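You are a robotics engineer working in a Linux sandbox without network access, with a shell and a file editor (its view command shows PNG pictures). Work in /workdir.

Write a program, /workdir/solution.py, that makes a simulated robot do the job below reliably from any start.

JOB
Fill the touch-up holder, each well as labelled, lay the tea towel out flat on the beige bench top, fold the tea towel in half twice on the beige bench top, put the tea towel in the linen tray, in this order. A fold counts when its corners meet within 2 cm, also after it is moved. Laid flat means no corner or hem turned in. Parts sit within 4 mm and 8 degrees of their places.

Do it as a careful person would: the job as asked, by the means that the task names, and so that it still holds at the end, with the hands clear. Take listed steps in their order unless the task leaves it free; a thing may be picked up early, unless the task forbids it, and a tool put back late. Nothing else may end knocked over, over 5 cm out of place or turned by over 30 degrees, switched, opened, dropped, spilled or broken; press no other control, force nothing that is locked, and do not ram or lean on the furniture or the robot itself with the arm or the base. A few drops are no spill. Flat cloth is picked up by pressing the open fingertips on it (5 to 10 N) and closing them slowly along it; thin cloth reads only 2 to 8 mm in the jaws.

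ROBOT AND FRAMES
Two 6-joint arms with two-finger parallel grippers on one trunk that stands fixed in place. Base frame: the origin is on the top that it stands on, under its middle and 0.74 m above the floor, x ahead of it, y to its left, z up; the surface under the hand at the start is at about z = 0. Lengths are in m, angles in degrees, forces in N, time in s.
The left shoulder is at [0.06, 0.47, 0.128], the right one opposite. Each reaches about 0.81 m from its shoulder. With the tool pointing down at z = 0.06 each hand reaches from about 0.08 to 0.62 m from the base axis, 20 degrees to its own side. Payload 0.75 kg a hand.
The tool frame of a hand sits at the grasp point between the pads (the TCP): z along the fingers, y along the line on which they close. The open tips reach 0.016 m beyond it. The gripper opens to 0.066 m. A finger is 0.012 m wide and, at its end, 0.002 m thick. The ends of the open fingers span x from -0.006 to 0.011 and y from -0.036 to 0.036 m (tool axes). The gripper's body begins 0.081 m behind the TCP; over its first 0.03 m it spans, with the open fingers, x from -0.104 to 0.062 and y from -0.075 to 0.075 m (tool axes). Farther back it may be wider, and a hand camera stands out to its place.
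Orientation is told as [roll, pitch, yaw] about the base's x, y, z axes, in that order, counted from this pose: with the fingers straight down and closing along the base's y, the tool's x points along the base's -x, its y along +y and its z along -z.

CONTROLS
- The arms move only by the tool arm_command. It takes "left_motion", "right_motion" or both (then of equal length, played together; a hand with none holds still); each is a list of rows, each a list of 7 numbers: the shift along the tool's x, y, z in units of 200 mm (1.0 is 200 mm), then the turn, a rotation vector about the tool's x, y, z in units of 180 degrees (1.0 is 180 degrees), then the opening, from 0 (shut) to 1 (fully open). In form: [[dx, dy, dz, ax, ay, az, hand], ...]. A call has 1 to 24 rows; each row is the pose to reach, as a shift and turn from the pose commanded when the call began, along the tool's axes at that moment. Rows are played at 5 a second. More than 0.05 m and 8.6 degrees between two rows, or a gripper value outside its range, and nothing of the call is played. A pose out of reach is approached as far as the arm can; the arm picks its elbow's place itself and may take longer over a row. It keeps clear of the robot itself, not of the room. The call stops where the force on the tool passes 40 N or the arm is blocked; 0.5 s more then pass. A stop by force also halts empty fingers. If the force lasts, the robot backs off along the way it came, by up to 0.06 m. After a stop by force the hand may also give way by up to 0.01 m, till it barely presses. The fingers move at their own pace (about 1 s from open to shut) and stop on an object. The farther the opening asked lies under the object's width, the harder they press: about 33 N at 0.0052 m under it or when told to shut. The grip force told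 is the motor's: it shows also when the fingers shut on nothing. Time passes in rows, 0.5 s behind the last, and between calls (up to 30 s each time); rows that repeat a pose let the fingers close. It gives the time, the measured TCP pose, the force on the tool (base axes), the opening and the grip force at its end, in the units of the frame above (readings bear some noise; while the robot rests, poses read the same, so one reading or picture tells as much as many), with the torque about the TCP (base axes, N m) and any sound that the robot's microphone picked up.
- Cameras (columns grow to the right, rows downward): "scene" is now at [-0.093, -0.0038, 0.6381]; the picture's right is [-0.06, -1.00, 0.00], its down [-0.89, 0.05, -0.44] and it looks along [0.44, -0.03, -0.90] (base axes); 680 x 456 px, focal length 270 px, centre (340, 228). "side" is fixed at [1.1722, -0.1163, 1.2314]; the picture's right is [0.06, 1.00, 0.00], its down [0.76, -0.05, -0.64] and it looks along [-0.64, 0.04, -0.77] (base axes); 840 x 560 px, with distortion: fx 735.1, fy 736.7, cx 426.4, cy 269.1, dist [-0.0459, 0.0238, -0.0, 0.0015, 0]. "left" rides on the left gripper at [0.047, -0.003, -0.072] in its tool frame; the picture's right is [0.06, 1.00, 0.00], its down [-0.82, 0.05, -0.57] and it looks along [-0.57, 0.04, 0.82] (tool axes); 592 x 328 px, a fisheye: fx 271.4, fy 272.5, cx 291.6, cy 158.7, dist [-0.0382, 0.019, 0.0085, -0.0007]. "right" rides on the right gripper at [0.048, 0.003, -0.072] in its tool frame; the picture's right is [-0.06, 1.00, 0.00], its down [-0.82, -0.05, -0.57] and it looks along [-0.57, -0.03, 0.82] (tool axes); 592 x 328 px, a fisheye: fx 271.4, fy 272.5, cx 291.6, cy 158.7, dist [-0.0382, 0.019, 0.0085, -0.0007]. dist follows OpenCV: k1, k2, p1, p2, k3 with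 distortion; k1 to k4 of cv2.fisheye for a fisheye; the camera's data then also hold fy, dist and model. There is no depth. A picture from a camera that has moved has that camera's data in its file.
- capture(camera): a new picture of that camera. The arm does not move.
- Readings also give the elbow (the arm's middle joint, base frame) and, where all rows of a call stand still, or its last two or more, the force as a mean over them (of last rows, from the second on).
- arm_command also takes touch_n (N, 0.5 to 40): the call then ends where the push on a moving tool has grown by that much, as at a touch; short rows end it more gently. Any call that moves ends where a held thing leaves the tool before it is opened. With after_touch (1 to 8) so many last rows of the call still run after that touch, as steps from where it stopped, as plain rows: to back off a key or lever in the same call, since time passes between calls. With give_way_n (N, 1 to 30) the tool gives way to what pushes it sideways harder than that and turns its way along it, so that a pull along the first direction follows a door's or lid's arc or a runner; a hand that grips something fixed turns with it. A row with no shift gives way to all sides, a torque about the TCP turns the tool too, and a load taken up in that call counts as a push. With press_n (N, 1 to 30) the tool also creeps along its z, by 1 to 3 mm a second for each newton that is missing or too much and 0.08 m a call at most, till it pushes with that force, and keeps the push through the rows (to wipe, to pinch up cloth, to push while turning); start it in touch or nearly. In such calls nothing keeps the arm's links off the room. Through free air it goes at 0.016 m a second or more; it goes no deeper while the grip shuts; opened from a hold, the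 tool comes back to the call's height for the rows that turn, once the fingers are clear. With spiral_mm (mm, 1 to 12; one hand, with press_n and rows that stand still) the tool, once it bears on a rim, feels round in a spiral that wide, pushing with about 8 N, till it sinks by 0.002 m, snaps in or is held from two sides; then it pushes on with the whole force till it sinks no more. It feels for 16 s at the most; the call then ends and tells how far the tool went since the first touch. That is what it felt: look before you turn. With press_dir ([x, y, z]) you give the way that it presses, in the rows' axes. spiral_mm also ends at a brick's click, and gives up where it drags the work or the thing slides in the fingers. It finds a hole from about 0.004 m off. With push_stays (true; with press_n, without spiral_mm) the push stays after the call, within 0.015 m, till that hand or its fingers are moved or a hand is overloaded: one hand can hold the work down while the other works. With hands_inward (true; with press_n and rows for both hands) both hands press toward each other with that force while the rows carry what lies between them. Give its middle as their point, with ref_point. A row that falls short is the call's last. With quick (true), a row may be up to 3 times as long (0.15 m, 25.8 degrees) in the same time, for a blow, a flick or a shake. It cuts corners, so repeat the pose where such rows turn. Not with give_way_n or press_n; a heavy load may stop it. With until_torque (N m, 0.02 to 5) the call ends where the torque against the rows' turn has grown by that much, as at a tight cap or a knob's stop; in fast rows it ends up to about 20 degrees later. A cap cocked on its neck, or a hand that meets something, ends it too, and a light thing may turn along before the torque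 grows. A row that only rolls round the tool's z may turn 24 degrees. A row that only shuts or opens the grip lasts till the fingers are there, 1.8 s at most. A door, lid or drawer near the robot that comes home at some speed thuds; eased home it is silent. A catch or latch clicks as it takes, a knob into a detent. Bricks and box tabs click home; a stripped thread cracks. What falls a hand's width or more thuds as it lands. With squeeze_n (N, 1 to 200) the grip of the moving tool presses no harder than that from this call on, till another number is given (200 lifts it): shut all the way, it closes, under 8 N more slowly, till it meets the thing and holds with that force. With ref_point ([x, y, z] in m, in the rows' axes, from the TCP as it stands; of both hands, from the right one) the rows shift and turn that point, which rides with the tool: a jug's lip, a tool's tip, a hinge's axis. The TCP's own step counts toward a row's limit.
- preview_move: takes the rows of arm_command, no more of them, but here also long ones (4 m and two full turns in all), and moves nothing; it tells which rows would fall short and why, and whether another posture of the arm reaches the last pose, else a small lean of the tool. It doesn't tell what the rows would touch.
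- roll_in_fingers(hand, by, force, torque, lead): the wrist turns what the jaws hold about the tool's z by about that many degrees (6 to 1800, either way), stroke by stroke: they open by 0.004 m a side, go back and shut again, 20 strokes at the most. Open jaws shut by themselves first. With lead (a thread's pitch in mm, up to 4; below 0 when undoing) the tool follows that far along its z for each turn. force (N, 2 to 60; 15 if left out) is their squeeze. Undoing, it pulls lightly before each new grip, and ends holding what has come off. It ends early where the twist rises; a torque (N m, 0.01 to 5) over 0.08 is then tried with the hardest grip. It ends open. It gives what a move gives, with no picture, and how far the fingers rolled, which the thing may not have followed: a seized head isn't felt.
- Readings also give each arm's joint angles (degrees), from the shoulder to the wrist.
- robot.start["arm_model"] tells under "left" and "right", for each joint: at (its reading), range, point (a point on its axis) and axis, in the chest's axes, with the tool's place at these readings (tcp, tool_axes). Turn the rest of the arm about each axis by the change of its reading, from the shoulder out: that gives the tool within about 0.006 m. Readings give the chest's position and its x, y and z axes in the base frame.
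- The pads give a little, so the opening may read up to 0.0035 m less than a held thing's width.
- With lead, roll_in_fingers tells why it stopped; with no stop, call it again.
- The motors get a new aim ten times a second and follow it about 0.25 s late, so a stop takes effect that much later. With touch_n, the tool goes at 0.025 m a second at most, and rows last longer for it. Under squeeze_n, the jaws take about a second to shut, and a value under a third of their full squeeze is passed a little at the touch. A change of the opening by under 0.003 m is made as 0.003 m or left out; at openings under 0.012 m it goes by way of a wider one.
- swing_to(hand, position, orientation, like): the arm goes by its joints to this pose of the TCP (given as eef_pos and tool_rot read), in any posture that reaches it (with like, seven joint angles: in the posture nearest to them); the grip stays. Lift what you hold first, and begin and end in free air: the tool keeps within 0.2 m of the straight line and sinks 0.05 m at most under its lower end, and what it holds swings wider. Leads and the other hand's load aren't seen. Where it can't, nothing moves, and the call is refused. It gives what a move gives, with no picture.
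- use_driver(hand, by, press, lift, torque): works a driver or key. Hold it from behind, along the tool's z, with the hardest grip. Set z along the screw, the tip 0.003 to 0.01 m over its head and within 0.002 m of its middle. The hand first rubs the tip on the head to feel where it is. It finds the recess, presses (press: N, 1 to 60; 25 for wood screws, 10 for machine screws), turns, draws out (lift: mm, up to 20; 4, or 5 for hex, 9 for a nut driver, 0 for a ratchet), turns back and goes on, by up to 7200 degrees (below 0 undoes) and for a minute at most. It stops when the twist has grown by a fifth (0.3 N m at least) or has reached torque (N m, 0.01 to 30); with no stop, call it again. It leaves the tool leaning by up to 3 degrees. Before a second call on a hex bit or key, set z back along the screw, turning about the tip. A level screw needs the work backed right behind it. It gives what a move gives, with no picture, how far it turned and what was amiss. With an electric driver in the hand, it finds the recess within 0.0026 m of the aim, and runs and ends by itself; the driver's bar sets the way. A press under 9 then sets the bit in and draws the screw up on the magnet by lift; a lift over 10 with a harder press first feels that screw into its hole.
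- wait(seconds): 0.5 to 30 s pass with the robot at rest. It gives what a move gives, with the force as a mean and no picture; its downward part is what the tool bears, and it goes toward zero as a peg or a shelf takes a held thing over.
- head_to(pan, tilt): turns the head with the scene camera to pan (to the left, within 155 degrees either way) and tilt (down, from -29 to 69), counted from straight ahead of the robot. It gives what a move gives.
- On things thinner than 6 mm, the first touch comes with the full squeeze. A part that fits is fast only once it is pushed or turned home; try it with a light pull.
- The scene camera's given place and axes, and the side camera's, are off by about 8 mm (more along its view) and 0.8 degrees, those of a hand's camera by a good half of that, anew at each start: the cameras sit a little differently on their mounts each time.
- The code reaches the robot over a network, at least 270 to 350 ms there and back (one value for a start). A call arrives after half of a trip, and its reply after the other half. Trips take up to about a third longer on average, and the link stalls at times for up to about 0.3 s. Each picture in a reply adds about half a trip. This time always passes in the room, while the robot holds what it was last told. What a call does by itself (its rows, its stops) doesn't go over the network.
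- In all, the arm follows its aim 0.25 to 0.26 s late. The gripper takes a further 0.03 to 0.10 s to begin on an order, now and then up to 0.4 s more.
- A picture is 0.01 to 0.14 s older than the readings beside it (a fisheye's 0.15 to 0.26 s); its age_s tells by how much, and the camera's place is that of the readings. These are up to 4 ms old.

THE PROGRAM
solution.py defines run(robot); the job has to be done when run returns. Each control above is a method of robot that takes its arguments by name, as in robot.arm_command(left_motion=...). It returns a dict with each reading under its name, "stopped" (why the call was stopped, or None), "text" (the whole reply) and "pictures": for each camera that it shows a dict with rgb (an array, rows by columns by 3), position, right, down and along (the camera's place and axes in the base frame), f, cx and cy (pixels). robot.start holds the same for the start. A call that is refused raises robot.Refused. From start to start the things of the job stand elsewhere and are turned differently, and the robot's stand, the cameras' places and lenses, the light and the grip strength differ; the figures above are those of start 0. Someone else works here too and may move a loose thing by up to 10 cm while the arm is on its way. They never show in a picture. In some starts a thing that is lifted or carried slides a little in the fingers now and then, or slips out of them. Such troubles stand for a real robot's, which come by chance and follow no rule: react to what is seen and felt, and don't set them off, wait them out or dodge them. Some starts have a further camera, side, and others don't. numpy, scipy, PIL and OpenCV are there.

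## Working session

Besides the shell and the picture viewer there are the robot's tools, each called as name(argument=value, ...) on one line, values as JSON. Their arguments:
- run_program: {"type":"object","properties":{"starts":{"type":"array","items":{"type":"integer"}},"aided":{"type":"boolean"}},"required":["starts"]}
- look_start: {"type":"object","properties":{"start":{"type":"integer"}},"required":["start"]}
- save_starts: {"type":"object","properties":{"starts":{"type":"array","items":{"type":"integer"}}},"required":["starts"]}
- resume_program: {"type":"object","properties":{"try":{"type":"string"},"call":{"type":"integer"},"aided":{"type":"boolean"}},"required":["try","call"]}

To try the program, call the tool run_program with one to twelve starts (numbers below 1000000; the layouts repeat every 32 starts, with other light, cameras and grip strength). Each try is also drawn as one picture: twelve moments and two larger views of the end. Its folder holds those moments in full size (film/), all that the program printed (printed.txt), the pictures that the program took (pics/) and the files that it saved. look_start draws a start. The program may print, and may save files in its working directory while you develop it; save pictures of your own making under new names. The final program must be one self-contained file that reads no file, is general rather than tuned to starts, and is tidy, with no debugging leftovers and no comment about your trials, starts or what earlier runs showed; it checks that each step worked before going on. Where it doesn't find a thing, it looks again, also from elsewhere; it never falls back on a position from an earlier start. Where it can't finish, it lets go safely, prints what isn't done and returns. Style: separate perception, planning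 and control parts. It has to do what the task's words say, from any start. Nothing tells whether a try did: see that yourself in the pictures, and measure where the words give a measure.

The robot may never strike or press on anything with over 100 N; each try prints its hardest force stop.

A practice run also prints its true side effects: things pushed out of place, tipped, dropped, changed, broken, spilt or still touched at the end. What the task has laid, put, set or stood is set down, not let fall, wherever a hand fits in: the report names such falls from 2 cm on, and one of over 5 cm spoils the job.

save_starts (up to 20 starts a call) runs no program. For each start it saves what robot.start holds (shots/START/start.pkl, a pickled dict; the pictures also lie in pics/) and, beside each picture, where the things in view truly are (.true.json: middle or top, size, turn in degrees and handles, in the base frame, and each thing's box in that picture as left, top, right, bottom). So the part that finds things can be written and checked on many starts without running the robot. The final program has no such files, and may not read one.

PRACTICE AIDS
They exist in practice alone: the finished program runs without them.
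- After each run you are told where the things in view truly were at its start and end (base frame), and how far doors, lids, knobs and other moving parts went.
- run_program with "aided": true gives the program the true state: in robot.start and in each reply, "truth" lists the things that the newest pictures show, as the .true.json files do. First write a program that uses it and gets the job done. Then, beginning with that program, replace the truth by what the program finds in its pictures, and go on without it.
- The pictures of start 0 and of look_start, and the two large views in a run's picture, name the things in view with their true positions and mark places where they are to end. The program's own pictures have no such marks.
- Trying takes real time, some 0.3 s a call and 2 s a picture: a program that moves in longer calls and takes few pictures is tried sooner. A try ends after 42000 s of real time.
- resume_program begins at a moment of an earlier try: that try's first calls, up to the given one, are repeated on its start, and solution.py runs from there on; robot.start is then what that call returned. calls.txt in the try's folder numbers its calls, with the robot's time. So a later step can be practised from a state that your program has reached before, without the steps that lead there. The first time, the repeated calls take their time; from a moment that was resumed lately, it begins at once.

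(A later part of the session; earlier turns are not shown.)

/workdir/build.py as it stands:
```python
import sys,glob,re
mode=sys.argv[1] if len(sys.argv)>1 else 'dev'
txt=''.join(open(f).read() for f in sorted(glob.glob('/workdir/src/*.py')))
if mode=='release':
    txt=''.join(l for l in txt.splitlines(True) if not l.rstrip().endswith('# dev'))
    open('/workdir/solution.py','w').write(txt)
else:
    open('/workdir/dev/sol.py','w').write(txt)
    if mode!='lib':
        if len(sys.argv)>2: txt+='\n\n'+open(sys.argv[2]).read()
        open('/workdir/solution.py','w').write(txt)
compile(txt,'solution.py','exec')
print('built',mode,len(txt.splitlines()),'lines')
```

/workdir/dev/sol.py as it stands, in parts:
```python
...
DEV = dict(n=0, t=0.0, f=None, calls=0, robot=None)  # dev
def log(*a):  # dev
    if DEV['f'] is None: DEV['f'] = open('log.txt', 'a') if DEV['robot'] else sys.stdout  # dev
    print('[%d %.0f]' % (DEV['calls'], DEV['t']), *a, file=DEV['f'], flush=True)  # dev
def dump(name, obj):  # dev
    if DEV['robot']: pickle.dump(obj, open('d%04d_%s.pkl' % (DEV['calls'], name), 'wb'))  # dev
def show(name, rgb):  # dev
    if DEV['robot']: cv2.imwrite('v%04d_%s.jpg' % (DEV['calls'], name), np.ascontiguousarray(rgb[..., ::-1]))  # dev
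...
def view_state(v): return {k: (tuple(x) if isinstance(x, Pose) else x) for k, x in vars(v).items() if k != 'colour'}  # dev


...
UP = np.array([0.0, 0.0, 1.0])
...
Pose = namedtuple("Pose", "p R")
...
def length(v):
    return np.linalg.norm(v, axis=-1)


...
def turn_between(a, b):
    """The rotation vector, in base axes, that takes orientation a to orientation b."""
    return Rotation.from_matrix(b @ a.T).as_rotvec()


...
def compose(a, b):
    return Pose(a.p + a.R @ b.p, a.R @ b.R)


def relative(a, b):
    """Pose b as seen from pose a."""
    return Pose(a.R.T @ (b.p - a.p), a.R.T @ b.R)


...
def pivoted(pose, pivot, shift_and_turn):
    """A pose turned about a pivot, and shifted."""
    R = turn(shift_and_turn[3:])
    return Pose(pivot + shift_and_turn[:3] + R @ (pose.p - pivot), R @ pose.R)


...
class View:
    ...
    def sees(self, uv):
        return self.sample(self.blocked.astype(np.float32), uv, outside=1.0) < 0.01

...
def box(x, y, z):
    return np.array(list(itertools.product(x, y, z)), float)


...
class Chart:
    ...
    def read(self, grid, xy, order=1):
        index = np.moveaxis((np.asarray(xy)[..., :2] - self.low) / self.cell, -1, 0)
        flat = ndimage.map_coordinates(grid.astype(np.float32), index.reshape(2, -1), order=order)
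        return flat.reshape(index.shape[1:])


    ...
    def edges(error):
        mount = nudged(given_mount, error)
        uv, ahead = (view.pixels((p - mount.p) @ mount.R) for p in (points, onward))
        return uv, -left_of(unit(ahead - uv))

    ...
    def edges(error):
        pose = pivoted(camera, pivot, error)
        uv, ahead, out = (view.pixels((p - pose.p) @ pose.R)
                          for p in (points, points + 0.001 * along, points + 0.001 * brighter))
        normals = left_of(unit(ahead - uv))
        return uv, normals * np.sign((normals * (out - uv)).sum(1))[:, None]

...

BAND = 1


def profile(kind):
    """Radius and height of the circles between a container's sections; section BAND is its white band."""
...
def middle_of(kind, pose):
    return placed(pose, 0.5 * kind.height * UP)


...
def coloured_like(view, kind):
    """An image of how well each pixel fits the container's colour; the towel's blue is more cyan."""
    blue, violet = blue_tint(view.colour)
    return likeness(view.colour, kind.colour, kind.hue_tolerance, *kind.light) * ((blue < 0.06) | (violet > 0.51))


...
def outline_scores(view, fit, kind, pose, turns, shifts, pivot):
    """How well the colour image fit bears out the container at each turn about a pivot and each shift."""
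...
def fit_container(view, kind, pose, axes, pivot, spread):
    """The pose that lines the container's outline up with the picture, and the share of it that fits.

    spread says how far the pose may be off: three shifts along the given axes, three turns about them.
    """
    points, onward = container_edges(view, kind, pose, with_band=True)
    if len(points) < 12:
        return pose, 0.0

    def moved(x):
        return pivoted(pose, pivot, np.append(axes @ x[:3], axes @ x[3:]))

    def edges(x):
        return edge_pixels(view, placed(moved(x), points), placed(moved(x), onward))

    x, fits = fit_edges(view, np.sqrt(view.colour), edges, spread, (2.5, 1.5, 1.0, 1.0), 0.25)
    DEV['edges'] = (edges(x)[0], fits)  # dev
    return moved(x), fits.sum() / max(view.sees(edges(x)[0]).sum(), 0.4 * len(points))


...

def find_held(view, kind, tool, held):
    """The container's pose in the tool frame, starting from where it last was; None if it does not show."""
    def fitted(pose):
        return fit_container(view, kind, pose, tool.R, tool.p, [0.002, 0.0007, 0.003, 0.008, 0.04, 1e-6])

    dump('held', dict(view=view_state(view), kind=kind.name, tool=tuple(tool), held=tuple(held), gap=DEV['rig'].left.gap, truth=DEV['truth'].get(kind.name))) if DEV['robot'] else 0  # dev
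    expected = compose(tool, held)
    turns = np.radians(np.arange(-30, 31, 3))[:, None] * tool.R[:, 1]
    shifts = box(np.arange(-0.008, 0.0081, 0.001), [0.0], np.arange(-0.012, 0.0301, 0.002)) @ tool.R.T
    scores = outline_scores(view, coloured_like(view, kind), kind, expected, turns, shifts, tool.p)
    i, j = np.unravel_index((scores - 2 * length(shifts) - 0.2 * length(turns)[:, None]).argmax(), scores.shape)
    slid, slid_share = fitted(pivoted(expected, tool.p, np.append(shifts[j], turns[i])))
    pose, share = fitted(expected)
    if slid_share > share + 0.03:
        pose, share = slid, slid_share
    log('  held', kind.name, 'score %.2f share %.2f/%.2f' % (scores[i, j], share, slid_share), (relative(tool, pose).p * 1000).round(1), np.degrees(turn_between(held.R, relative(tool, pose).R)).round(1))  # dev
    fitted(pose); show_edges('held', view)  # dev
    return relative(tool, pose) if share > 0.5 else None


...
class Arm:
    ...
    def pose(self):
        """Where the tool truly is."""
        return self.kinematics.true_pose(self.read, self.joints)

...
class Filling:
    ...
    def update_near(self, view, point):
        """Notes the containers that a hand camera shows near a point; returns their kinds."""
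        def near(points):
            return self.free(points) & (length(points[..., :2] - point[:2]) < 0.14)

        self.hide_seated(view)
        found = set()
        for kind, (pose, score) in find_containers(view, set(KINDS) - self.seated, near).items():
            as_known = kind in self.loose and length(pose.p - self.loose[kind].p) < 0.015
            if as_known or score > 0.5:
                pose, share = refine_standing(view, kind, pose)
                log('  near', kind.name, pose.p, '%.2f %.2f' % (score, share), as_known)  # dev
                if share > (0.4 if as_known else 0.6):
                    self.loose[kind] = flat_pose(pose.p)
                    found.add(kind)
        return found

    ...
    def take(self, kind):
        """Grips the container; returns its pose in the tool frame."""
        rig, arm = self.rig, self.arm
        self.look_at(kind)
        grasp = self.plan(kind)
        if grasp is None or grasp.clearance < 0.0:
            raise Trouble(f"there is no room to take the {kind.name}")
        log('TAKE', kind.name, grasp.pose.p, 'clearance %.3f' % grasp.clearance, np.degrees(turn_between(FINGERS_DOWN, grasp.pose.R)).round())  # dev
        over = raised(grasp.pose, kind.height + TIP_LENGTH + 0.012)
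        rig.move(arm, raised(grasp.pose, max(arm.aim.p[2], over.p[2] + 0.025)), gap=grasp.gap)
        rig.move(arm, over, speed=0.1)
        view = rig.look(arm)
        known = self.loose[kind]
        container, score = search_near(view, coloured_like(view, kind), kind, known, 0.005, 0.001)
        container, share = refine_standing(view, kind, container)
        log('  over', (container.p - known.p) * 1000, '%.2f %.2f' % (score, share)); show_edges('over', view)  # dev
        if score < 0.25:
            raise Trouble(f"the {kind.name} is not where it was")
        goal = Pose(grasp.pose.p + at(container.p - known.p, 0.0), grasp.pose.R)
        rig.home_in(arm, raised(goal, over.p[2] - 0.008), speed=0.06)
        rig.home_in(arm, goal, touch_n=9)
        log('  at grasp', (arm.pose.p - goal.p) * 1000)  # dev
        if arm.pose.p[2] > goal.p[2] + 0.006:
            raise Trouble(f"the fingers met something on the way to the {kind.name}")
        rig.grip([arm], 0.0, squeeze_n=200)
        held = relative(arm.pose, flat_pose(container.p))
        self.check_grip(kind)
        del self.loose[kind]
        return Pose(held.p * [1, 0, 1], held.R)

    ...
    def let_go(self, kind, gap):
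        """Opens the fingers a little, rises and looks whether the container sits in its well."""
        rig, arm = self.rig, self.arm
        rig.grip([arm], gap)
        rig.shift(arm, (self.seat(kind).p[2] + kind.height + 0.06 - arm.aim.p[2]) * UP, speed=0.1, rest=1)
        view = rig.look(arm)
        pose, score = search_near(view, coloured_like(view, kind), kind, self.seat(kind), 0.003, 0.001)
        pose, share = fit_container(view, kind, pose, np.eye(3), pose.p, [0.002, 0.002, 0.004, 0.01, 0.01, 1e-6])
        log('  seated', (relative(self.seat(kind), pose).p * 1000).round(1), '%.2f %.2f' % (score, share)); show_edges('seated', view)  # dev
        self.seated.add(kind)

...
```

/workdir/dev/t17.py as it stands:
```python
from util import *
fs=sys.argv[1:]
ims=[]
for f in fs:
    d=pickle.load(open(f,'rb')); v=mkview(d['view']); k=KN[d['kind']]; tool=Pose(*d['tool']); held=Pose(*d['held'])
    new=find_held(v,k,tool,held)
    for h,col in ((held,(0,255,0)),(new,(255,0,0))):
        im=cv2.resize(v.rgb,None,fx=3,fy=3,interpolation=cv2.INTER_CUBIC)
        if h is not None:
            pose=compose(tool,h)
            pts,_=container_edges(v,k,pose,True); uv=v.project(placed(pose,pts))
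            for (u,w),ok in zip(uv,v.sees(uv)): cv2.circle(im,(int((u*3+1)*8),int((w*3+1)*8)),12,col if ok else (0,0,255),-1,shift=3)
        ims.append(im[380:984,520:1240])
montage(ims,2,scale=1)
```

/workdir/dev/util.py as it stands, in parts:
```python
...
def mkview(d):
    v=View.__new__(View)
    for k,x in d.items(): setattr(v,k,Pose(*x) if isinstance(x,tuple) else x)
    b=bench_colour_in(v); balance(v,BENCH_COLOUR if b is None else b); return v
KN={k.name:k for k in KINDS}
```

View /workdir/tmp/a.png

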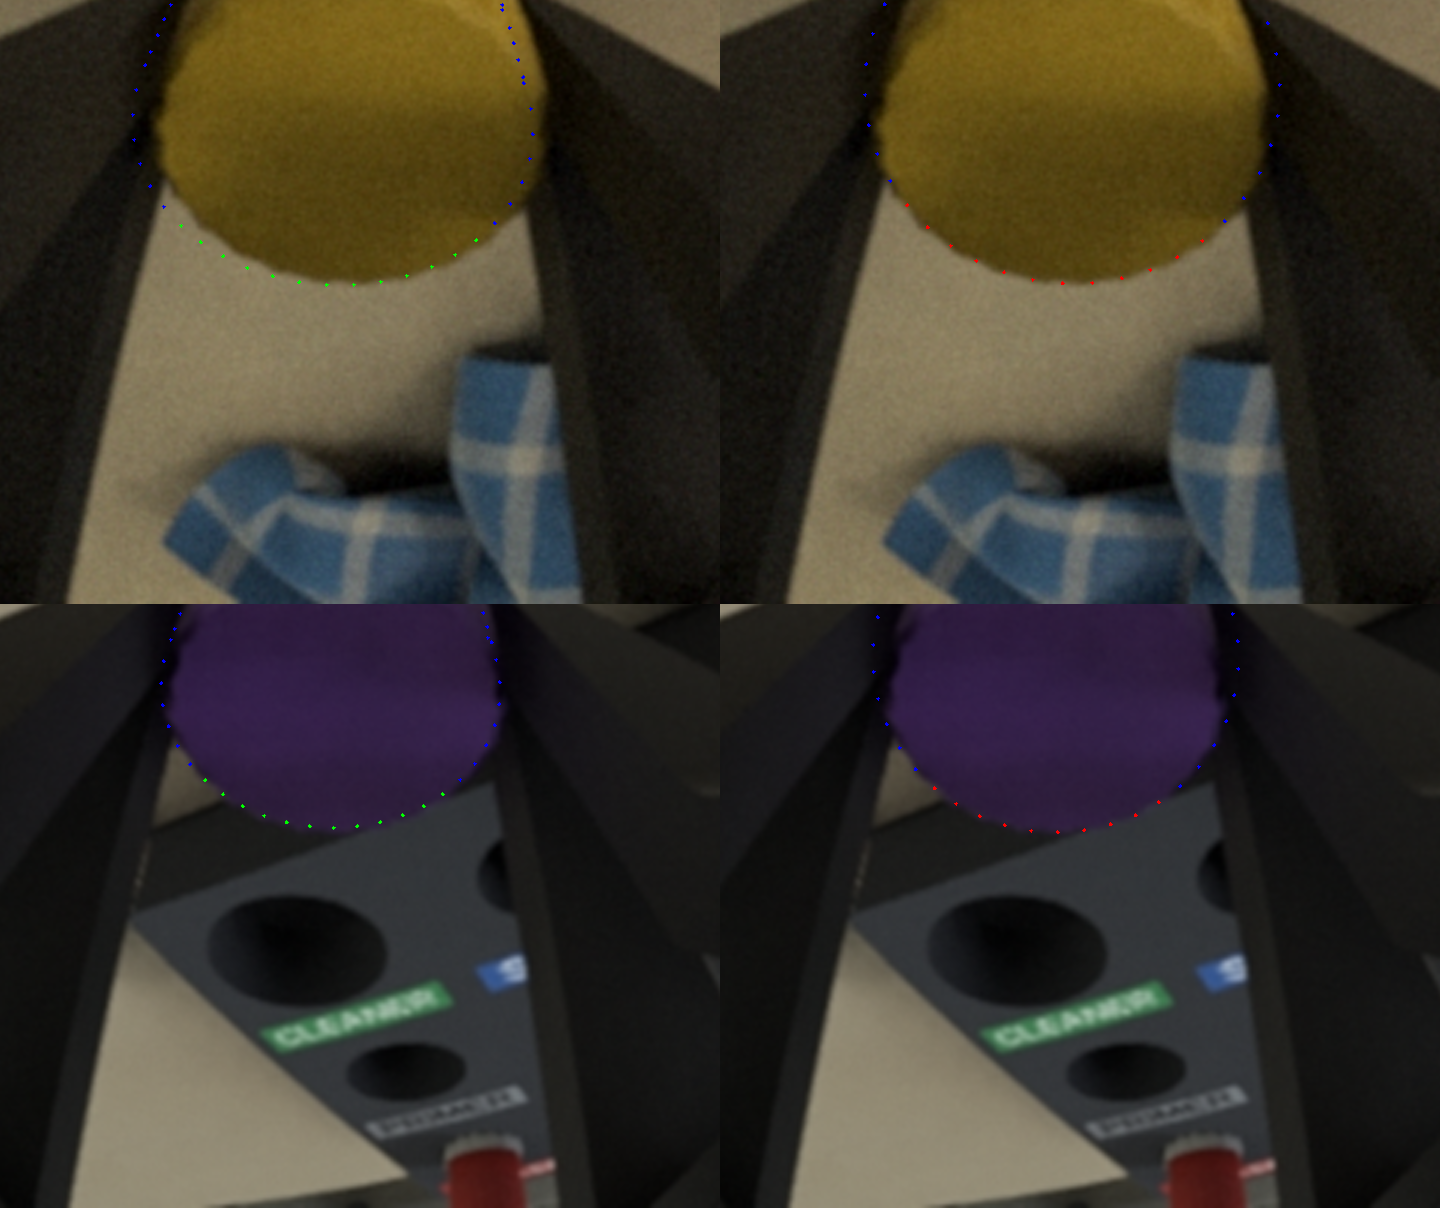

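```bash
cd /workdir/dev; sed -i 's/im\[380:984,520:1240\]/im[130:520,620:1140]/' t17.py; python3 t17.py ../runs/015_start3/d0054_held.pkl ../runs/015_start0/d0101_held.pkl ../runs/015_start2/d0095_held.pkl
```

```text
[0 0]   held polish jar score 0.60 share 0.77/0.77 [-5.7  2.  44.6] [ -0.5 -14.9   0.1]
[0 0]   held sanding paste pot score 0.62 share 0.83/0.83 [-4.1  0.5 40.9] [ -0.3 -14.8   0. ]
[0 0]   held sanding paste pot score 0.64 share 0.83/0.83 [-3.5 -0.4 39.9] [ -0.1 -14.4   0. ]
```

View /workdir/tmp/a.png

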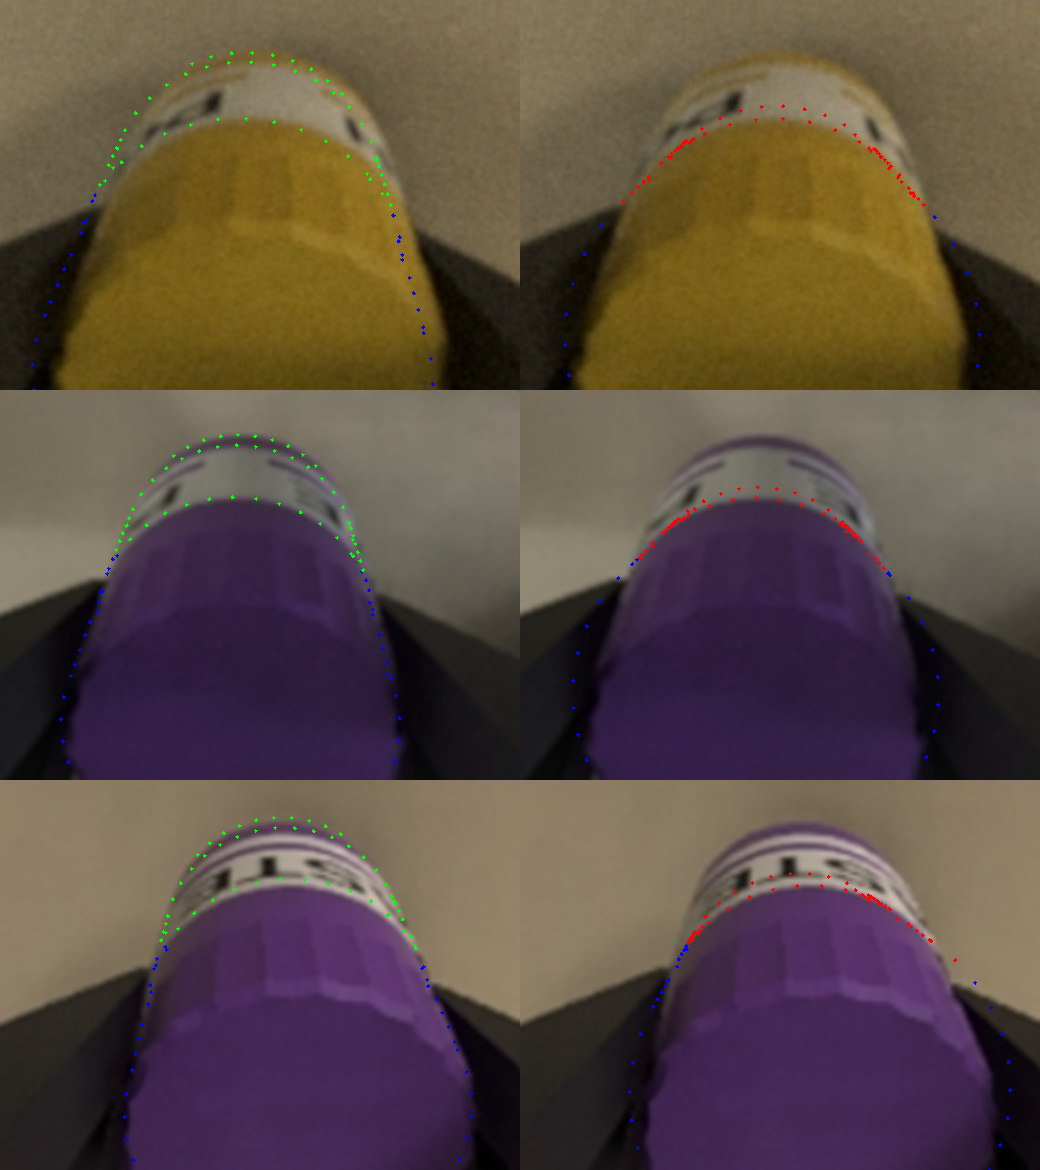

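```bash
cd /workdir; python3 - <<'EOF'
p='src/22_see_containers.py'; s=open(p).read()
s=s.replace('''BAND = 1

''','''BAND = 1
Fit = namedtuple("Fit", "pose share support")

''',1)
s=s.replace('''    """The pose that lines the container's outline up with the picture, and the share of it that fits.
''','''    """The pose that lines the container's outline up with the picture, the share of it that fits and its extent.
''')
s=s.replace("        return pose, 0.0\n\n    def moved","        return Fit(pose, 0.0, 0)\n\n    def moved")
s=s.replace('''    return moved(x), fits.sum() / max(view.sees(edges(x)[0]).sum(), 0.4 * len(points))
''','''    uv = edges(x)[0]
    spacing = 0.003 * view.focal[0] / length(middle_of(kind, pose) - view.pose.p)
    crowding = np.maximum(1 - length(uv[fits, None] - uv[fits]) / spacing, 0).sum(axis=1)
    return Fit(moved(x), fits.sum() / max(view.sees(uv).sum(), 0.4 * len(points)), (1 / crowding).sum())
''')
old=s[s.index('def find_held'):]
new='''def find_held(view, kind, tool, held):
    """The container's pose in the tool frame, starting from where it last was; None if it does not show."""
    def fitted(pose):
        return fit_container(view, kind, pose, tool.R, tool.p, [0.002, 0.001, 0.003, 0.008, 0.03, 1e-6])

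    dump('held', dict(view=view_state(view), kind=kind.name, tool=tuple(tool), held=tuple(held), gap=DEV['rig'].left.gap, truth=DEV['truth'].get(kind.name))) if DEV['robot'] else 0  # dev
    expected = compose(tool, held)
    nudges = box((0.0, -0.0015, 0.0015), (0.0, -0.0015, 0.0015), (0.0,)) @ tool.R.T
    stayed = max((fitted(Pose(expected.p + nudge, expected.R)) for nudge in nudges), key=lambda fit: fit.support)
    turns = np.radians(np.arange(-30, 31, 3))[:, None] * tool.R[:, 1]
    shifts = box(np.arange(-0.008, 0.0081, 0.001), [0.0], np.arange(-0.012, 0.0301, 0.002)) @ tool.R.T
    shifts += tool.R[:, 1] * (relative(tool, stayed.pose).p[1] - held.p[1])
    scores = outline_scores(view, coloured_like(view, kind), kind, expected, turns, shifts, tool.p)
    slid = max((fitted(pivoted(expected, tool.p, np.append(shifts[row.argmax()], vector)))
                for row, vector in zip(scores, turns)), key=lambda fit: fit.support * fit.share ** 0.5)
    best = slid if slid.support * slid.share ** 0.5 > 1.2 * stayed.support * stayed.share ** 0.5 else stayed
    log('  held', kind.name, 'stayed %.2f %.0f slid %.2f %.0f' % (*stayed[1:], *slid[1:]), (relative(tool, best.pose).p * 1000).round(1), np.degrees(turn_between(held.R, relative(tool, best.pose).R)).round(1), 'SLID' * (best is slid))  # dev
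    return relative(tool, best.pose) if best.share > 0.5 else None
'''
s=s.replace(old,new)
open(p,'w').write(s)
p='src/51_fill.py'; s=open(p).read()
s=s.replace("pose, share = refine_standing","pose, share, _ = refine_standing").replace("container, share = refine_standing","container, share, _ = refine_standing").replace("pose, share = fit_container","pose, share, _ = fit_container")
open(p,'w').write(s)
EOF
python3 build.py lib; cat > dev/t18.py <<'EOF'
from util import *
import sol,io,time
sol.log=lambda *a:None
rng=np.random.default_rng(0)
fs=sorted(glob.glob('../runs/01[45]_*/d*_held.pkl'))
last=None
for f in fs:
    d=pickle.load(open(f,'rb')); key=(f.split('/')[2],d['kind'])
    if key==last: continue
    last=key
    v=mkview(d['view']); k=KN[d['kind']]; tool=Pose(*d['tool']); held=Pose(*d['held'])
    t=time.time(); new=find_held(v,k,tool,held); t=time.time()-t
    def desc(h,ref): 
        if h is None: return 'None'.ljust(24)
        return '%5.1f %5.1f %5.1f %5.1f '%(*((h.p-ref.p)*1000),np.degrees(turn_between(ref.R,h.R))[1])
    out=desc(new,held)
    for dz,dx,tl in ((-0.006,0,0),(-0.012,0.002,6),(-0.003,-0.002,-12)):
        prior=pivoted(held,np.zeros(3),np.array([dx,0,dz,0,np.radians(tl),0]))
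        out+='| '+desc(find_held(v,k,tool,prior),new or held)
    print(key[0][4:],k.name[:7].ljust(7),out,'%.1fs'%t)
EOF
cd dev; python3 t18.py
```

```text
built lib 1513 lines
start0 polish    0.3   0.4  -0.8   0.5 |   0.0   0.0  -0.2  -0.1 |  -0.0   0.0   0.0  -0.0 |   0.1   0.1   0.1   0.2  0.4s
start0 grease    0.6   0.1  -0.9   0.3 |   0.0   0.0  -0.2  -0.1 |   2.8   0.0   7.4  16.9 |   2.7  -0.1   7.3  16.5  0.4s
start0 sanding   0.6   0.5  -0.4   0.2 |   0.6  -0.1  -2.7  -0.4 |   0.8  -0.0   4.2   9.0 |  -3.9   0.1  -1.3  -6.9  0.4s
start12 polish   -0.3  -0.0  -0.2  -0.4 |   0.0  -0.2   0.1   0.1 |  -0.0  -0.1  -0.0  -0.1 | None                     0.4s
start12 grease    0.1   0.1  -0.8  -0.1 |   0.0  -0.0   0.1   0.2 |  -2.8   0.4   0.0  -4.5 |   0.0  -0.0   0.1   0.2  0.4s
start12 cavity    0.4   0.0  -0.9   0.3 |   0.0   0.1  -0.0   0.0 |   0.0   0.1   0.1   0.1 |   0.2   0.2  -0.9  -1.2  0.4s
start12 primer    0.2   0.3  -0.9   0.1 |   0.0   0.0  -0.2  -0.1 |   1.3   0.5   5.1  10.1 | None                     0.5s
start12 thinner   0.3  -0.1  -0.9  -0.0 |   0.0  -0.0   0.1   0.1 |   0.0   0.0   0.0   0.0 |  -0.0  -0.0   0.0   0.0  0.5s
start12 swab tu   0.2   0.1  -0.8   0.2 |  -0.0   0.0   0.0   0.0 |  -0.0  -0.0   0.1   0.0 |  -0.1   0.0  -0.1  -0.1  0.5s
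start12 brush t   0.3   0.7  -0.8   0.1 |   0.0  -0.0  -0.0  -0.0 |   0.0   0.0  -0.1  -0.0 |   0.0   0.0  -0.1  -0.1  0.5s
start12 cleaner  -1.0   0.2  -1.0  -0.3 |   0.2  -0.2   1.4   2.0 |  -0.2  -0.1   0.1  -0.1 |   0.2  -0.2   1.4   2.0  0.6s
start12 sanding   2.0   0.2  -0.7   2.7 |  -1.7  -0.1  -0.3  -2.8 |  -1.7  -0.1  -0.0  -2.6 |  -1.7  -0.2  -0.1  -2.7  0.5s
start0 polish    0.4   0.3  -0.6   0.6 |   1.4  -0.0   0.2   2.7 |   0.1   0.0   0.1   0.3 |  -6.6   0.0  -3.0 -12.7  0.4s
start0 grease    0.3   0.4  -0.9   0.2 |  -2.0   0.5   9.2  10.1 |   2.5   0.1   7.7  16.5 |  -0.9  -0.0   5.2   5.6  0.5s
start0 sanding   0.1   0.4  -0.7   0.2 |  -0.1   0.1   0.1   0.0 |   0.0  -0.1   0.2   0.3 |  -0.0   0.0   0.2   0.2  0.5s
start1 polish   -0.7  -1.4   2.5   0.1 |   1.2  -0.3   0.5   2.6 |  -0.0  -0.1   0.4   0.5 |   1.5  -0.1   0.5   3.3  0.4s
start1 grease   -0.6  -1.5   0.9  -0.3 |   0.4  -0.1  -2.5  -0.7 |  -0.0   0.0   0.4   0.4 | None                     0.5s
start1 sanding  -0.8  -1.6   3.2  -0.0 |  -0.6  -0.1   5.1   7.2 |  -0.7  -0.2   5.2   7.3 |  -0.3   0.8   5.4   8.1  0.5s
start1 cavity   -0.5  -1.2   2.0  -0.7 |  -0.6   0.4   8.3  13.9 |  -0.7   0.4   7.3  11.2 |  -9.5   4.1   7.7  -4.3  0.4s
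start1 primer   -1.2  -1.6   6.9   7.4 |   0.0  -0.0   0.1   0.3 |   0.1  -0.0   0.2   0.4 |   0.0   0.0  -0.2  -0.2  0.4s
start1 thinner  -0.5  -1.5   3.0   0.3 |  -0.0  -0.0   0.1   0.1 |  -0.0  -0.0   0.1   0.1 |  -0.0  -0.0   0.1   0.1  0.5s
start1 brush t  -0.5  -0.5   2.7   0.3 |   0.8  -0.1  -4.0  -0.6 |  -3.1  -0.8  14.6   2.5 | -19.5   1.1  23.4  -8.6  0.5s
start1 swab tu   1.5  -1.5   2.4  -0.0 |  -0.9   0.1   6.7   5.5 |  -0.9   0.2   6.5   5.3 |  -0.8  -0.0   6.8   5.6  0.5s
start1 cleaner  -0.9  -0.9   2.2   0.2 |  -0.1  -0.0   0.1  -0.1 | None                    |  -0.1   0.0   3.1   4.9  0.6s
start2 polish    0.3  -0.1  -1.6  -0.0 |   0.1  -0.1  -0.2   0.0 |   0.3  -0.1   0.1   0.7 |   0.2  -0.1   0.1   0.6  0.4s
start2 grease    0.3  -0.3  -0.4  -0.1 |  -2.2   1.3   9.2  10.5 |  -2.3   1.4   8.5   9.3 |  -2.5   1.7   8.7   9.2  0.5s
start2 sanding  -0.1  -0.3  -2.7  -0.2 |   0.0  -0.0  -0.1  -0.1 |   0.0  -0.1   0.1   0.2 |  -0.0  -0.1   0.1  -0.0  0.4s
start2 primer   -0.1  -0.3  -1.3  -0.4 |   0.0   0.0  -0.1  -0.0 |   0.0   0.0   0.0   0.0 |   0.0   0.0  -0.0   0.0  0.5s
start2 cavity   -0.1  -0.2  -1.0   0.2 |   0.0  -0.0  -0.4  -0.5 |  -0.0  -0.0  -0.1  -0.2 |   0.2   0.1  -1.2  -1.7  0.4s
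start2 thinner   2.1  -0.2  -2.4   0.1 |   0.0  -0.0   0.0   0.0 |   0.0  -0.0   0.0   0.0 |  -0.0   0.0  -0.0  -0.0  0.5s
start2 brush t  -0.1  -1.3  -1.5  -0.5 |  -0.0   0.0  -0.1  -0.1 |  -0.0   0.0  -0.2  -0.1 |  -0.0   0.0   0.2   0.1  0.5s
start2 swab tu  -0.3  -0.2  -2.6  -0.3 |   0.0   0.0  -0.1  -0.0 |  -0.0   0.0  -0.1  -0.1 |   0.0  -0.0   0.0   0.0  0.5s
start2 cleaner  -1.2  -0.1  -0.3   0.2 |  -1.2  -0.3  -3.1  -2.0 |  -1.4   0.0   8.6   2.0 |  -1.2  -0.3  -3.2  -2.0  0.5s
start3 polish   -0.2   2.1   1.0   0.3 |   0.3   0.0   0.1   0.5 | None                    |  -4.4  -0.0  -0.2  -7.2  0.4s
start4 polish   -0.0   0.1  -0.6  -0.1 |   0.7  -0.1   0.2   1.3 |   0.7  -0.2   0.2   1.3 |   0.7  -0.1   0.1   1.3  0.4s
start4 grease    0.4   0.2  -0.7   0.1 |  -3.5   0.3   8.3   5.9 |  -2.0  -0.8   8.3   8.1 |  -3.5   0.2   8.3   5.8  0.4s
start4 sanding   1.1   0.3  -0.7   0.2 |   0.1  -0.1   0.1   0.3 |   0.1  -0.1   0.2   0.3 |  -2.2  -0.2   4.1   3.5  0.4s
start4 cavity    0.2   0.3  -1.3  -0.5 |  -0.1   0.1   0.2   0.3 |  -0.0   0.1   0.2   0.2 |   0.0  -0.0  -0.1  -0.1  0.4s
start4 primer    0.2   0.1  -0.8   0.2 |  -0.0   0.0  -0.0  -0.1 |  -2.5   0.2  -0.4  -3.8 | None                     0.5s
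start4 thinner  -0.2   0.2  -1.7  -0.2 |   0.0   0.0   0.0   0.1 |   0.0   0.0   0.0   0.0 |   0.0   0.1   0.0   0.0  0.6s
start4 brush t  -0.3  -0.1  -1.0  -0.1 |   0.0   0.0   0.1   0.1 |   0.0  -0.0  -0.0  -0.0 |   0.0   0.0  -0.0  -0.0  0.5s
start4 swab tu  -0.6   0.1  -1.0  -0.2 |  -0.9  -0.0   5.6   5.3 |  -0.8   0.1   5.6   5.3 | -11.9   0.5  -3.7 -11.8  0.5s
start4 cleaner  -0.9  -0.2  -1.7  -0.6 |   0.6   0.1   0.5   2.1 | None                    |   0.6   0.1   0.5   2.1  0.5s
start5 grease    0.0  -0.0  -1.0  -0.0 |  -0.0   0.0   0.1   0.1 |   3.1   0.4   7.2  17.5 |   2.9   0.4   7.0  16.6  0.5s
start5 polish   -0.1  -0.2  -0.4   0.1 |   0.2  -0.1   0.2   0.7 |   0.2   0.0   0.2   0.6 |   0.1   0.0   0.1   0.3  0.5s
start5 sanding  -0.1  -0.2  -0.8  -0.0 |  -0.0  -0.1   0.1   0.1 |  -0.0  -0.1   0.1   0.1 |   0.1   0.6   4.4   7.9  0.5s
start5 cavity    0.0   0.2  -1.6  -0.4 |   0.0  -0.1  -0.3  -0.5 |   0.0   0.1  -0.4  -0.6 |   0.0   0.0  -0.3  -0.5  0.4s
start5 primer   -0.3   0.1  -1.4  -0.1 |  -0.0  -0.0  -0.1  -0.1 |  -0.0  -0.0   0.0  -0.0 |   0.0  -0.1   0.1   0.1  0.5s
start5 thinner  -0.1  -0.1  -0.8   0.0 |  -0.0   0.0  -0.1  -0.1 |   0.0   0.0   0.0   0.0 |   0.0   0.1   0.0   0.0  0.6s
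start5 brush t   0.1  -0.7  -1.9   0.1 |  -0.0   0.1  -0.0  -0.1 |  -0.1   0.1  -0.1  -0.2 |  -0.0   0.1   0.0   0.0  0.5s
start5 swab tu   0.1   0.3  -1.5   0.3 |   0.9   0.1  -4.0  -0.6 |  -0.0  -0.0  -0.0  -0.1 |   0.0   0.0   0.1   0.1  0.5s
start5 cleaner  -1.3  -0.0  -1.4  -0.6 |   0.4  -0.1   1.0   2.2 | None                    |  -2.6  -0.9   0.5  -0.7  0.5s
```

```bash
cd /workdir; python3 - <<'EOF'
p='src/22_see_containers.py'; s=open(p).read()
old=s[s.index('def find_held'):]
new='''def find_held(view, kind, tool, held):
    """The container's pose in the tool frame, starting from where it last was; None if it does not show.

    It is expected to have stayed or to have slid downward; a turn in the fingers needs clear evidence.
    """
    def fitted(pose):
        return fit_container(view, kind, pose, tool.R, tool.p, [0.002, 0.001, 0.003, 0.008, 0.015, 1e-6])

    def worth(fit):
        moved = relative(expected, fit.pose)
        return fit.support * fit.share ** 0.5 / (1 + 3 * np.arccos(min(moved.R[2, 2], 1.0)) + 15 * length(moved.p))

    dump('held', dict(view=view_state(view), kind=kind.name, tool=tuple(tool), held=tuple(held), gap=DEV['rig'].left.gap, truth=DEV['truth'].get(kind.name))) if DEV['robot'] else 0  # dev
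    expected = compose(tool, held)
    nudges = box((0.0, -0.0015, 0.0015), (0.0, -0.0015, 0.0015), (0.0,)) @ tool.R.T
    fits = [fitted(Pose(expected.p + nudge, expected.R)) for nudge in nudges]
    aside = tool.R[:, 1] * (relative(tool, max(fits, key=worth).pose).p[1] - held.p[1])
    fits += [fitted(Pose(expected.p + aside - slide * UP, expected.R)) for slide in np.arange(-0.009, 0.028, 0.003)]
    turns = np.radians(np.arange(-30, 31, 4))[:, None] * tool.R[:, 1]
    shifts = aside + box(np.arange(-0.008, 0.0081, 0.001), [0.0], np.arange(-0.012, 0.0301, 0.002)) @ tool.R.T
    scores = outline_scores(view, coloured_like(view, kind), kind, expected, turns, shifts, tool.p)
    fits += [fitted(pivoted(expected, tool.p, np.append(shifts[row.argmax()], vector)))
             for row, vector in zip(scores, turns)]
    best = max(fits, key=worth)
    log('  held', kind.name, '%.2f %.0f' % best[1:], (relative(tool, best.pose).p * 1000).round(1), 'moved', (relative(expected, best.pose).p * 1000).round(1), np.degrees(turn_between(held.R, relative(tool, best.pose).R)).round(1))  # dev
    return relative(tool, best.pose) if best.share > 0.5 else None
'''
s=s.replace(old,new)
open(p,'w').write(s)
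EOF
python3 build.py lib; cd dev; sed -i 's/((-0.006,0,0),(-0.012,0.002,6),(-0.003,-0.002,-12))/((-0.006,0,0),(-0.013,0.001,0),(-0.003,-0.002,-12))/' t18.py; python3 t18.py | awk '{print}' | cut -c1-125
```

```text
built lib 1521 lines
start0 polish    0.3   0.4  -0.8   0.4 |   0.3   0.1   0.1   0.6 |   0.3   0.0   0.2   0.6 | None                     0.5s
start0 grease    0.6   0.1  -0.9   0.3 |   0.0   0.0   0.0   0.0 |  -0.0   0.1   0.0   0.0 | -12.5  -0.4   2.4 -12.1  0.5s
start0 sanding   0.6   0.5  -0.4   0.2 |   0.0   0.0  -0.0   0.0 |  -0.0   0.0  -0.0  -0.0 |  -3.4  -0.1  -1.0  -6.0  0.6s
start12 polish   -0.3  -0.0  -0.2  -0.3 |   0.1  -0.1  -0.0   0.0 |   0.1  -0.1  -0.1   0.0 |  -2.6   0.2  -2.3  -5.7  0.5s
start12 grease    0.1   0.1  -0.9  -0.1 |   0.0   0.0   0.1   0.1 |  -0.0   0.0  -0.0  -0.0 |  -4.9  -0.5  -1.7  -9.5  0.6s
start12 cavity    0.4   0.1  -1.1   0.1 |   0.0   0.1  -0.2  -0.3 |   0.1   0.1  -0.3  -0.4 |   0.2   0.2  -1.5  -2.0  0.6s
start12 primer    0.2   0.3  -0.9   0.1 |  -0.0   0.0   0.0  -0.0 |  -0.0   0.0  -0.0  -0.0 | None                     0.6s
start12 thinner   0.3  -0.1  -0.8   0.1 |  -0.1  -0.0  -0.1  -0.2 |  -0.1   0.0  -0.1  -0.2 | -12.1   0.8  -4.7 -13.2  0.6s
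start12 swab tu   0.2   0.1  -0.7   0.3 |   0.0   0.0  -0.0   0.0 |  -0.1   0.0  -0.3  -0.3 |  -0.1   0.0  -0.3  -0.3  0.6s
start12 brush t   0.3   0.7  -0.5   0.3 |  -0.0   0.0  -0.4  -0.2 |  -0.0   0.0  -0.4  -0.3 | -12.3  -0.9  -6.2 -13.2  0.8s
start12 cleaner  -1.0   0.3  -1.0  -0.3 |  -0.4  -0.2   0.1  -0.3 |   0.2   0.0   0.3   0.3 | -20.6   1.4  -3.3 -14.1  0.7s
start12 sanding   0.1  -0.0  -1.0  -0.5 |   0.2   0.1   0.0   0.5 |   0.5   0.0   0.5   1.3 |   0.4  -0.0   0.5   1.2  0.6s
start0 polish    0.4   0.3  -0.7   0.4 |   0.2   0.0   0.4   0.9 |   0.2   0.0   0.3   0.7 | -12.1  -2.4  12.8 -12.1  0.6s
start0 grease    0.3   0.4  -0.9   0.2 |   0.0  -0.0  -0.1  -0.1 |   0.0   0.0  -0.1  -0.1 | -12.3  -0.5   2.5 -11.8  0.6s
start0 sanding   0.0   0.4  -0.7   0.1 |  -0.0  -0.0   0.0   0.0 |   0.0  -0.1   0.0   0.0 |  -3.5  -0.0  -0.9  -6.1  0.6s
start1 polish   -0.7  -1.4   2.5   0.1 |   0.0   0.0  -0.1  -0.1 |   0.0   0.1  -0.1  -0.1 | -10.2   4.9  12.3 -10.8  0.6s
start1 grease   -0.6  -1.4   0.9  -0.3 |   0.0  -0.0  -0.1  -0.0 |   0.0  -0.0  -0.2  -0.1 |  -0.0   0.5   3.8   5.9  0.6s
start1 sanding  -0.6  -1.5   3.5   0.7 |  -0.2  -0.1  -0.2  -0.6 |  -0.2  -0.1  -0.3  -0.7 | -10.4   2.7   1.9 -12.4  0.6s
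start1 cavity   -0.5  -1.3   2.0  -0.7 |   0.0   0.0   0.1   0.2 |   0.0   0.0   0.1   0.1 | -10.4   4.1   5.4 -10.4  0.6s
start1 primer   -0.6  -1.5   1.5  -0.1 |  -0.0   0.0   0.1   0.1 |  -0.0   0.1   0.0   0.0 |  -0.6  -0.1   5.1   7.0  0.6s
start1 thinner  -0.4  -1.5   3.2   0.5 |  -0.0   0.0  -0.1  -0.1 |  -0.0  -0.0  -0.0  -0.0 |  -0.0   0.0  -0.0  -0.0  0.7s
start1 brush t  -0.5  -0.5   2.8   0.4 |   0.0   0.0  -0.1  -0.0 |   0.0   0.0  -0.1  -0.1 | -14.9  -0.6   8.4 -12.6  0.7s
start1 swab tu   1.5  -1.4   2.5   0.0 |   0.0  -0.0   0.0   0.0 |  -0.0  -0.0  -0.0  -0.0 | None                     0.7s
start1 cleaner  -0.9  -0.9   2.2   0.2 |  -0.3   0.1   0.0  -0.3 |   0.0   0.0   0.0   0.0 | -16.6   0.1  -1.9 -11.3  0.9s
start2 polish    0.4  -0.1  -1.7   0.1 |   0.2   0.0   0.2   0.6 |   0.2   0.0   0.2   0.6 |   0.2  -0.0   0.2   0.5  0.6s
start2 grease    0.3  -0.3  -0.4  -0.1 |  -0.0   0.0   0.1   0.1 |   0.0   0.1   0.6   0.7 | -12.4   0.9   2.8 -11.5  0.6s
start2 sanding   0.0  -0.3  -2.5   0.3 |  -0.0  -0.0   0.1  -0.0 |  -0.0   0.0   0.0  -0.0 |  -7.2  -0.2  -3.9 -14.0  0.5s
start2 primer   -0.1  -0.3  -1.3  -0.4 |  -0.0  -0.0  -0.0  -0.0 |  -0.1  -0.0  -0.1  -0.3 |  -0.1  -0.0  -0.1  -0.3  0.6s
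start2 cavity   -0.1  -0.3  -1.2  -0.1 |  -0.0   0.0   0.0   0.0 |  -0.0  -0.0   0.1   0.1 | -11.0  -0.1   1.2 -11.6  0.5s
start2 thinner   2.1  -0.2  -2.4   0.1 |  -0.0   0.0   0.0  -0.0 |  -0.0   0.0   0.0   0.0 |   0.0   0.0   0.1   0.2  0.6s
start2 brush t  -0.1  -1.3  -1.5  -0.5 |  -0.0   0.0   0.1   0.1 |  -0.0   0.0  -0.2  -0.2 | -12.0   0.3  -4.3 -11.7  0.6s
start2 swab tu  -0.2  -0.2  -2.5  -0.1 |  -0.1   0.0  -0.1  -0.2 |  -0.0   0.0  -0.0  -0.0 | -12.3   0.6  -3.4 -11.9  0.6s
start2 cleaner  -0.8  -0.1  -3.4  -0.6 |  -0.0   0.0   0.0  -0.0 |  -0.0  -0.0   0.0  -0.0 |  -1.5  -0.4  -0.2  -1.1  0.7s
start3 polish    0.0   2.1   1.1   1.0 |   0.1   0.0   0.0   0.2 |  -0.0   0.1   0.1   0.1 |  -7.9  -0.2  -2.6 -14.8  0.5s
start4 polish    0.6  -0.0  -0.5   1.2 |  -0.0  -0.0  -0.0  -0.1 |   0.0  -0.0  -0.0   0.0 |  -5.8   0.2  -2.5 -11.4  0.5s
start4 grease    0.4   0.2  -0.7   0.0 |   0.0   0.0  -0.1  -0.0 |   0.0   0.0  -0.1  -0.0 | -10.7   0.2   1.5 -11.0  0.5s
start4 sanding   1.1   0.3  -0.7   0.2 |   0.1  -0.0   0.2   0.5 |   0.0   0.0   0.0   0.0 |  -7.1  -0.1  -3.7 -13.6  0.5s
start4 cavity    0.2   0.3  -1.2  -0.4 |  -0.1   0.1   0.2   0.2 |  -0.1   0.1   0.3   0.3 |  -0.0  -0.0  -0.6  -0.9  0.5s
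start4 primer    0.2   0.0  -0.5   0.5 |  -0.1   0.1  -0.3  -0.4 |  -0.1   0.0  -0.3  -0.4 |  -6.0   0.3  -2.7 -10.3  0.5s
start4 thinner  -0.2   0.2  -1.7  -0.2 |   0.0   0.0  -0.0  -0.0 |   0.0   0.0   0.1   0.1 |   0.0   0.0   0.1   0.1  0.6s
start4 brush t  -0.3  -0.0  -1.0  -0.1 |  -0.0  -0.0   0.0   0.0 |  -0.0  -0.0  -0.0  -0.0 | -11.9   0.3  -5.0 -12.3  0.6s
start4 swab tu  -0.6   0.1  -1.1  -0.3 |   0.0   0.0   0.0   0.0 |   0.0   0.0  -0.0  -0.0 | -11.7   0.4  -3.5 -11.4  0.6s
start4 cleaner  -0.8  -0.2  -1.8  -0.5 |  -0.1  -0.0  -0.3  -0.2 |  -0.1  -0.0  -0.2  -0.1 |  -8.7   0.3  -0.5  -5.7  0.6s
start5 grease    0.0  -0.1  -1.0  -0.0 |  -0.0   0.0   0.1   0.0 |   0.0   0.1   0.4   0.6 | -11.9   0.4   2.3 -11.4  0.6s
start5 polish   -0.1  -0.1  -0.4   0.1 |   0.2  -0.0   0.2   0.6 |   0.2  -0.0   0.2   0.6 |   0.1   0.4   0.4   0.8  0.5s
start5 sanding  -0.1  -0.1  -0.8   0.0 |  -0.0   0.0   0.0   0.0 |  -0.0   0.0  -0.0  -0.1 |  -9.1   2.9  -1.3 -11.5  0.5s
start5 cavity    0.0   0.1  -1.5  -0.3 |   0.0   0.1  -0.0  -0.0 |   0.0   0.0  -0.1  -0.1 |   0.0   0.1  -0.9  -1.4  0.5s
start5 primer   -0.2   0.1  -1.2   0.2 |  -0.1  -0.0  -0.2  -0.3 |  -0.1  -0.0  -0.2  -0.4 |   0.0  -0.0  -0.0  -0.0  0.5s
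start5 thinner  -0.0  -0.1  -0.7   0.1 |   0.0  -0.0  -0.0   0.0 |   0.0  -0.0  -0.0  -0.0 | -13.7   0.8  -2.1 -12.2  0.6s
start5 brush t   0.1  -0.7  -1.9   0.1 |  -0.0   0.0   0.0  -0.0 |   0.1  -0.0   0.1   0.2 |   0.1  -0.0   0.2   0.2  0.5s
start5 swab tu   0.0   0.3  -1.5   0.3 |  -0.0  -0.0   0.0   0.0 |   0.0   0.0   0.0   0.1 | -13.8  -0.5  -3.9 -13.3  0.5s
start5 cleaner  -1.2   0.1  -1.4  -0.5 |  -0.1  -0.0  -0.1  -0.1 |  -0.0   0.0  -0.1  -0.1 | -14.0  -0.2  -2.7 -10.9  0.6s
```

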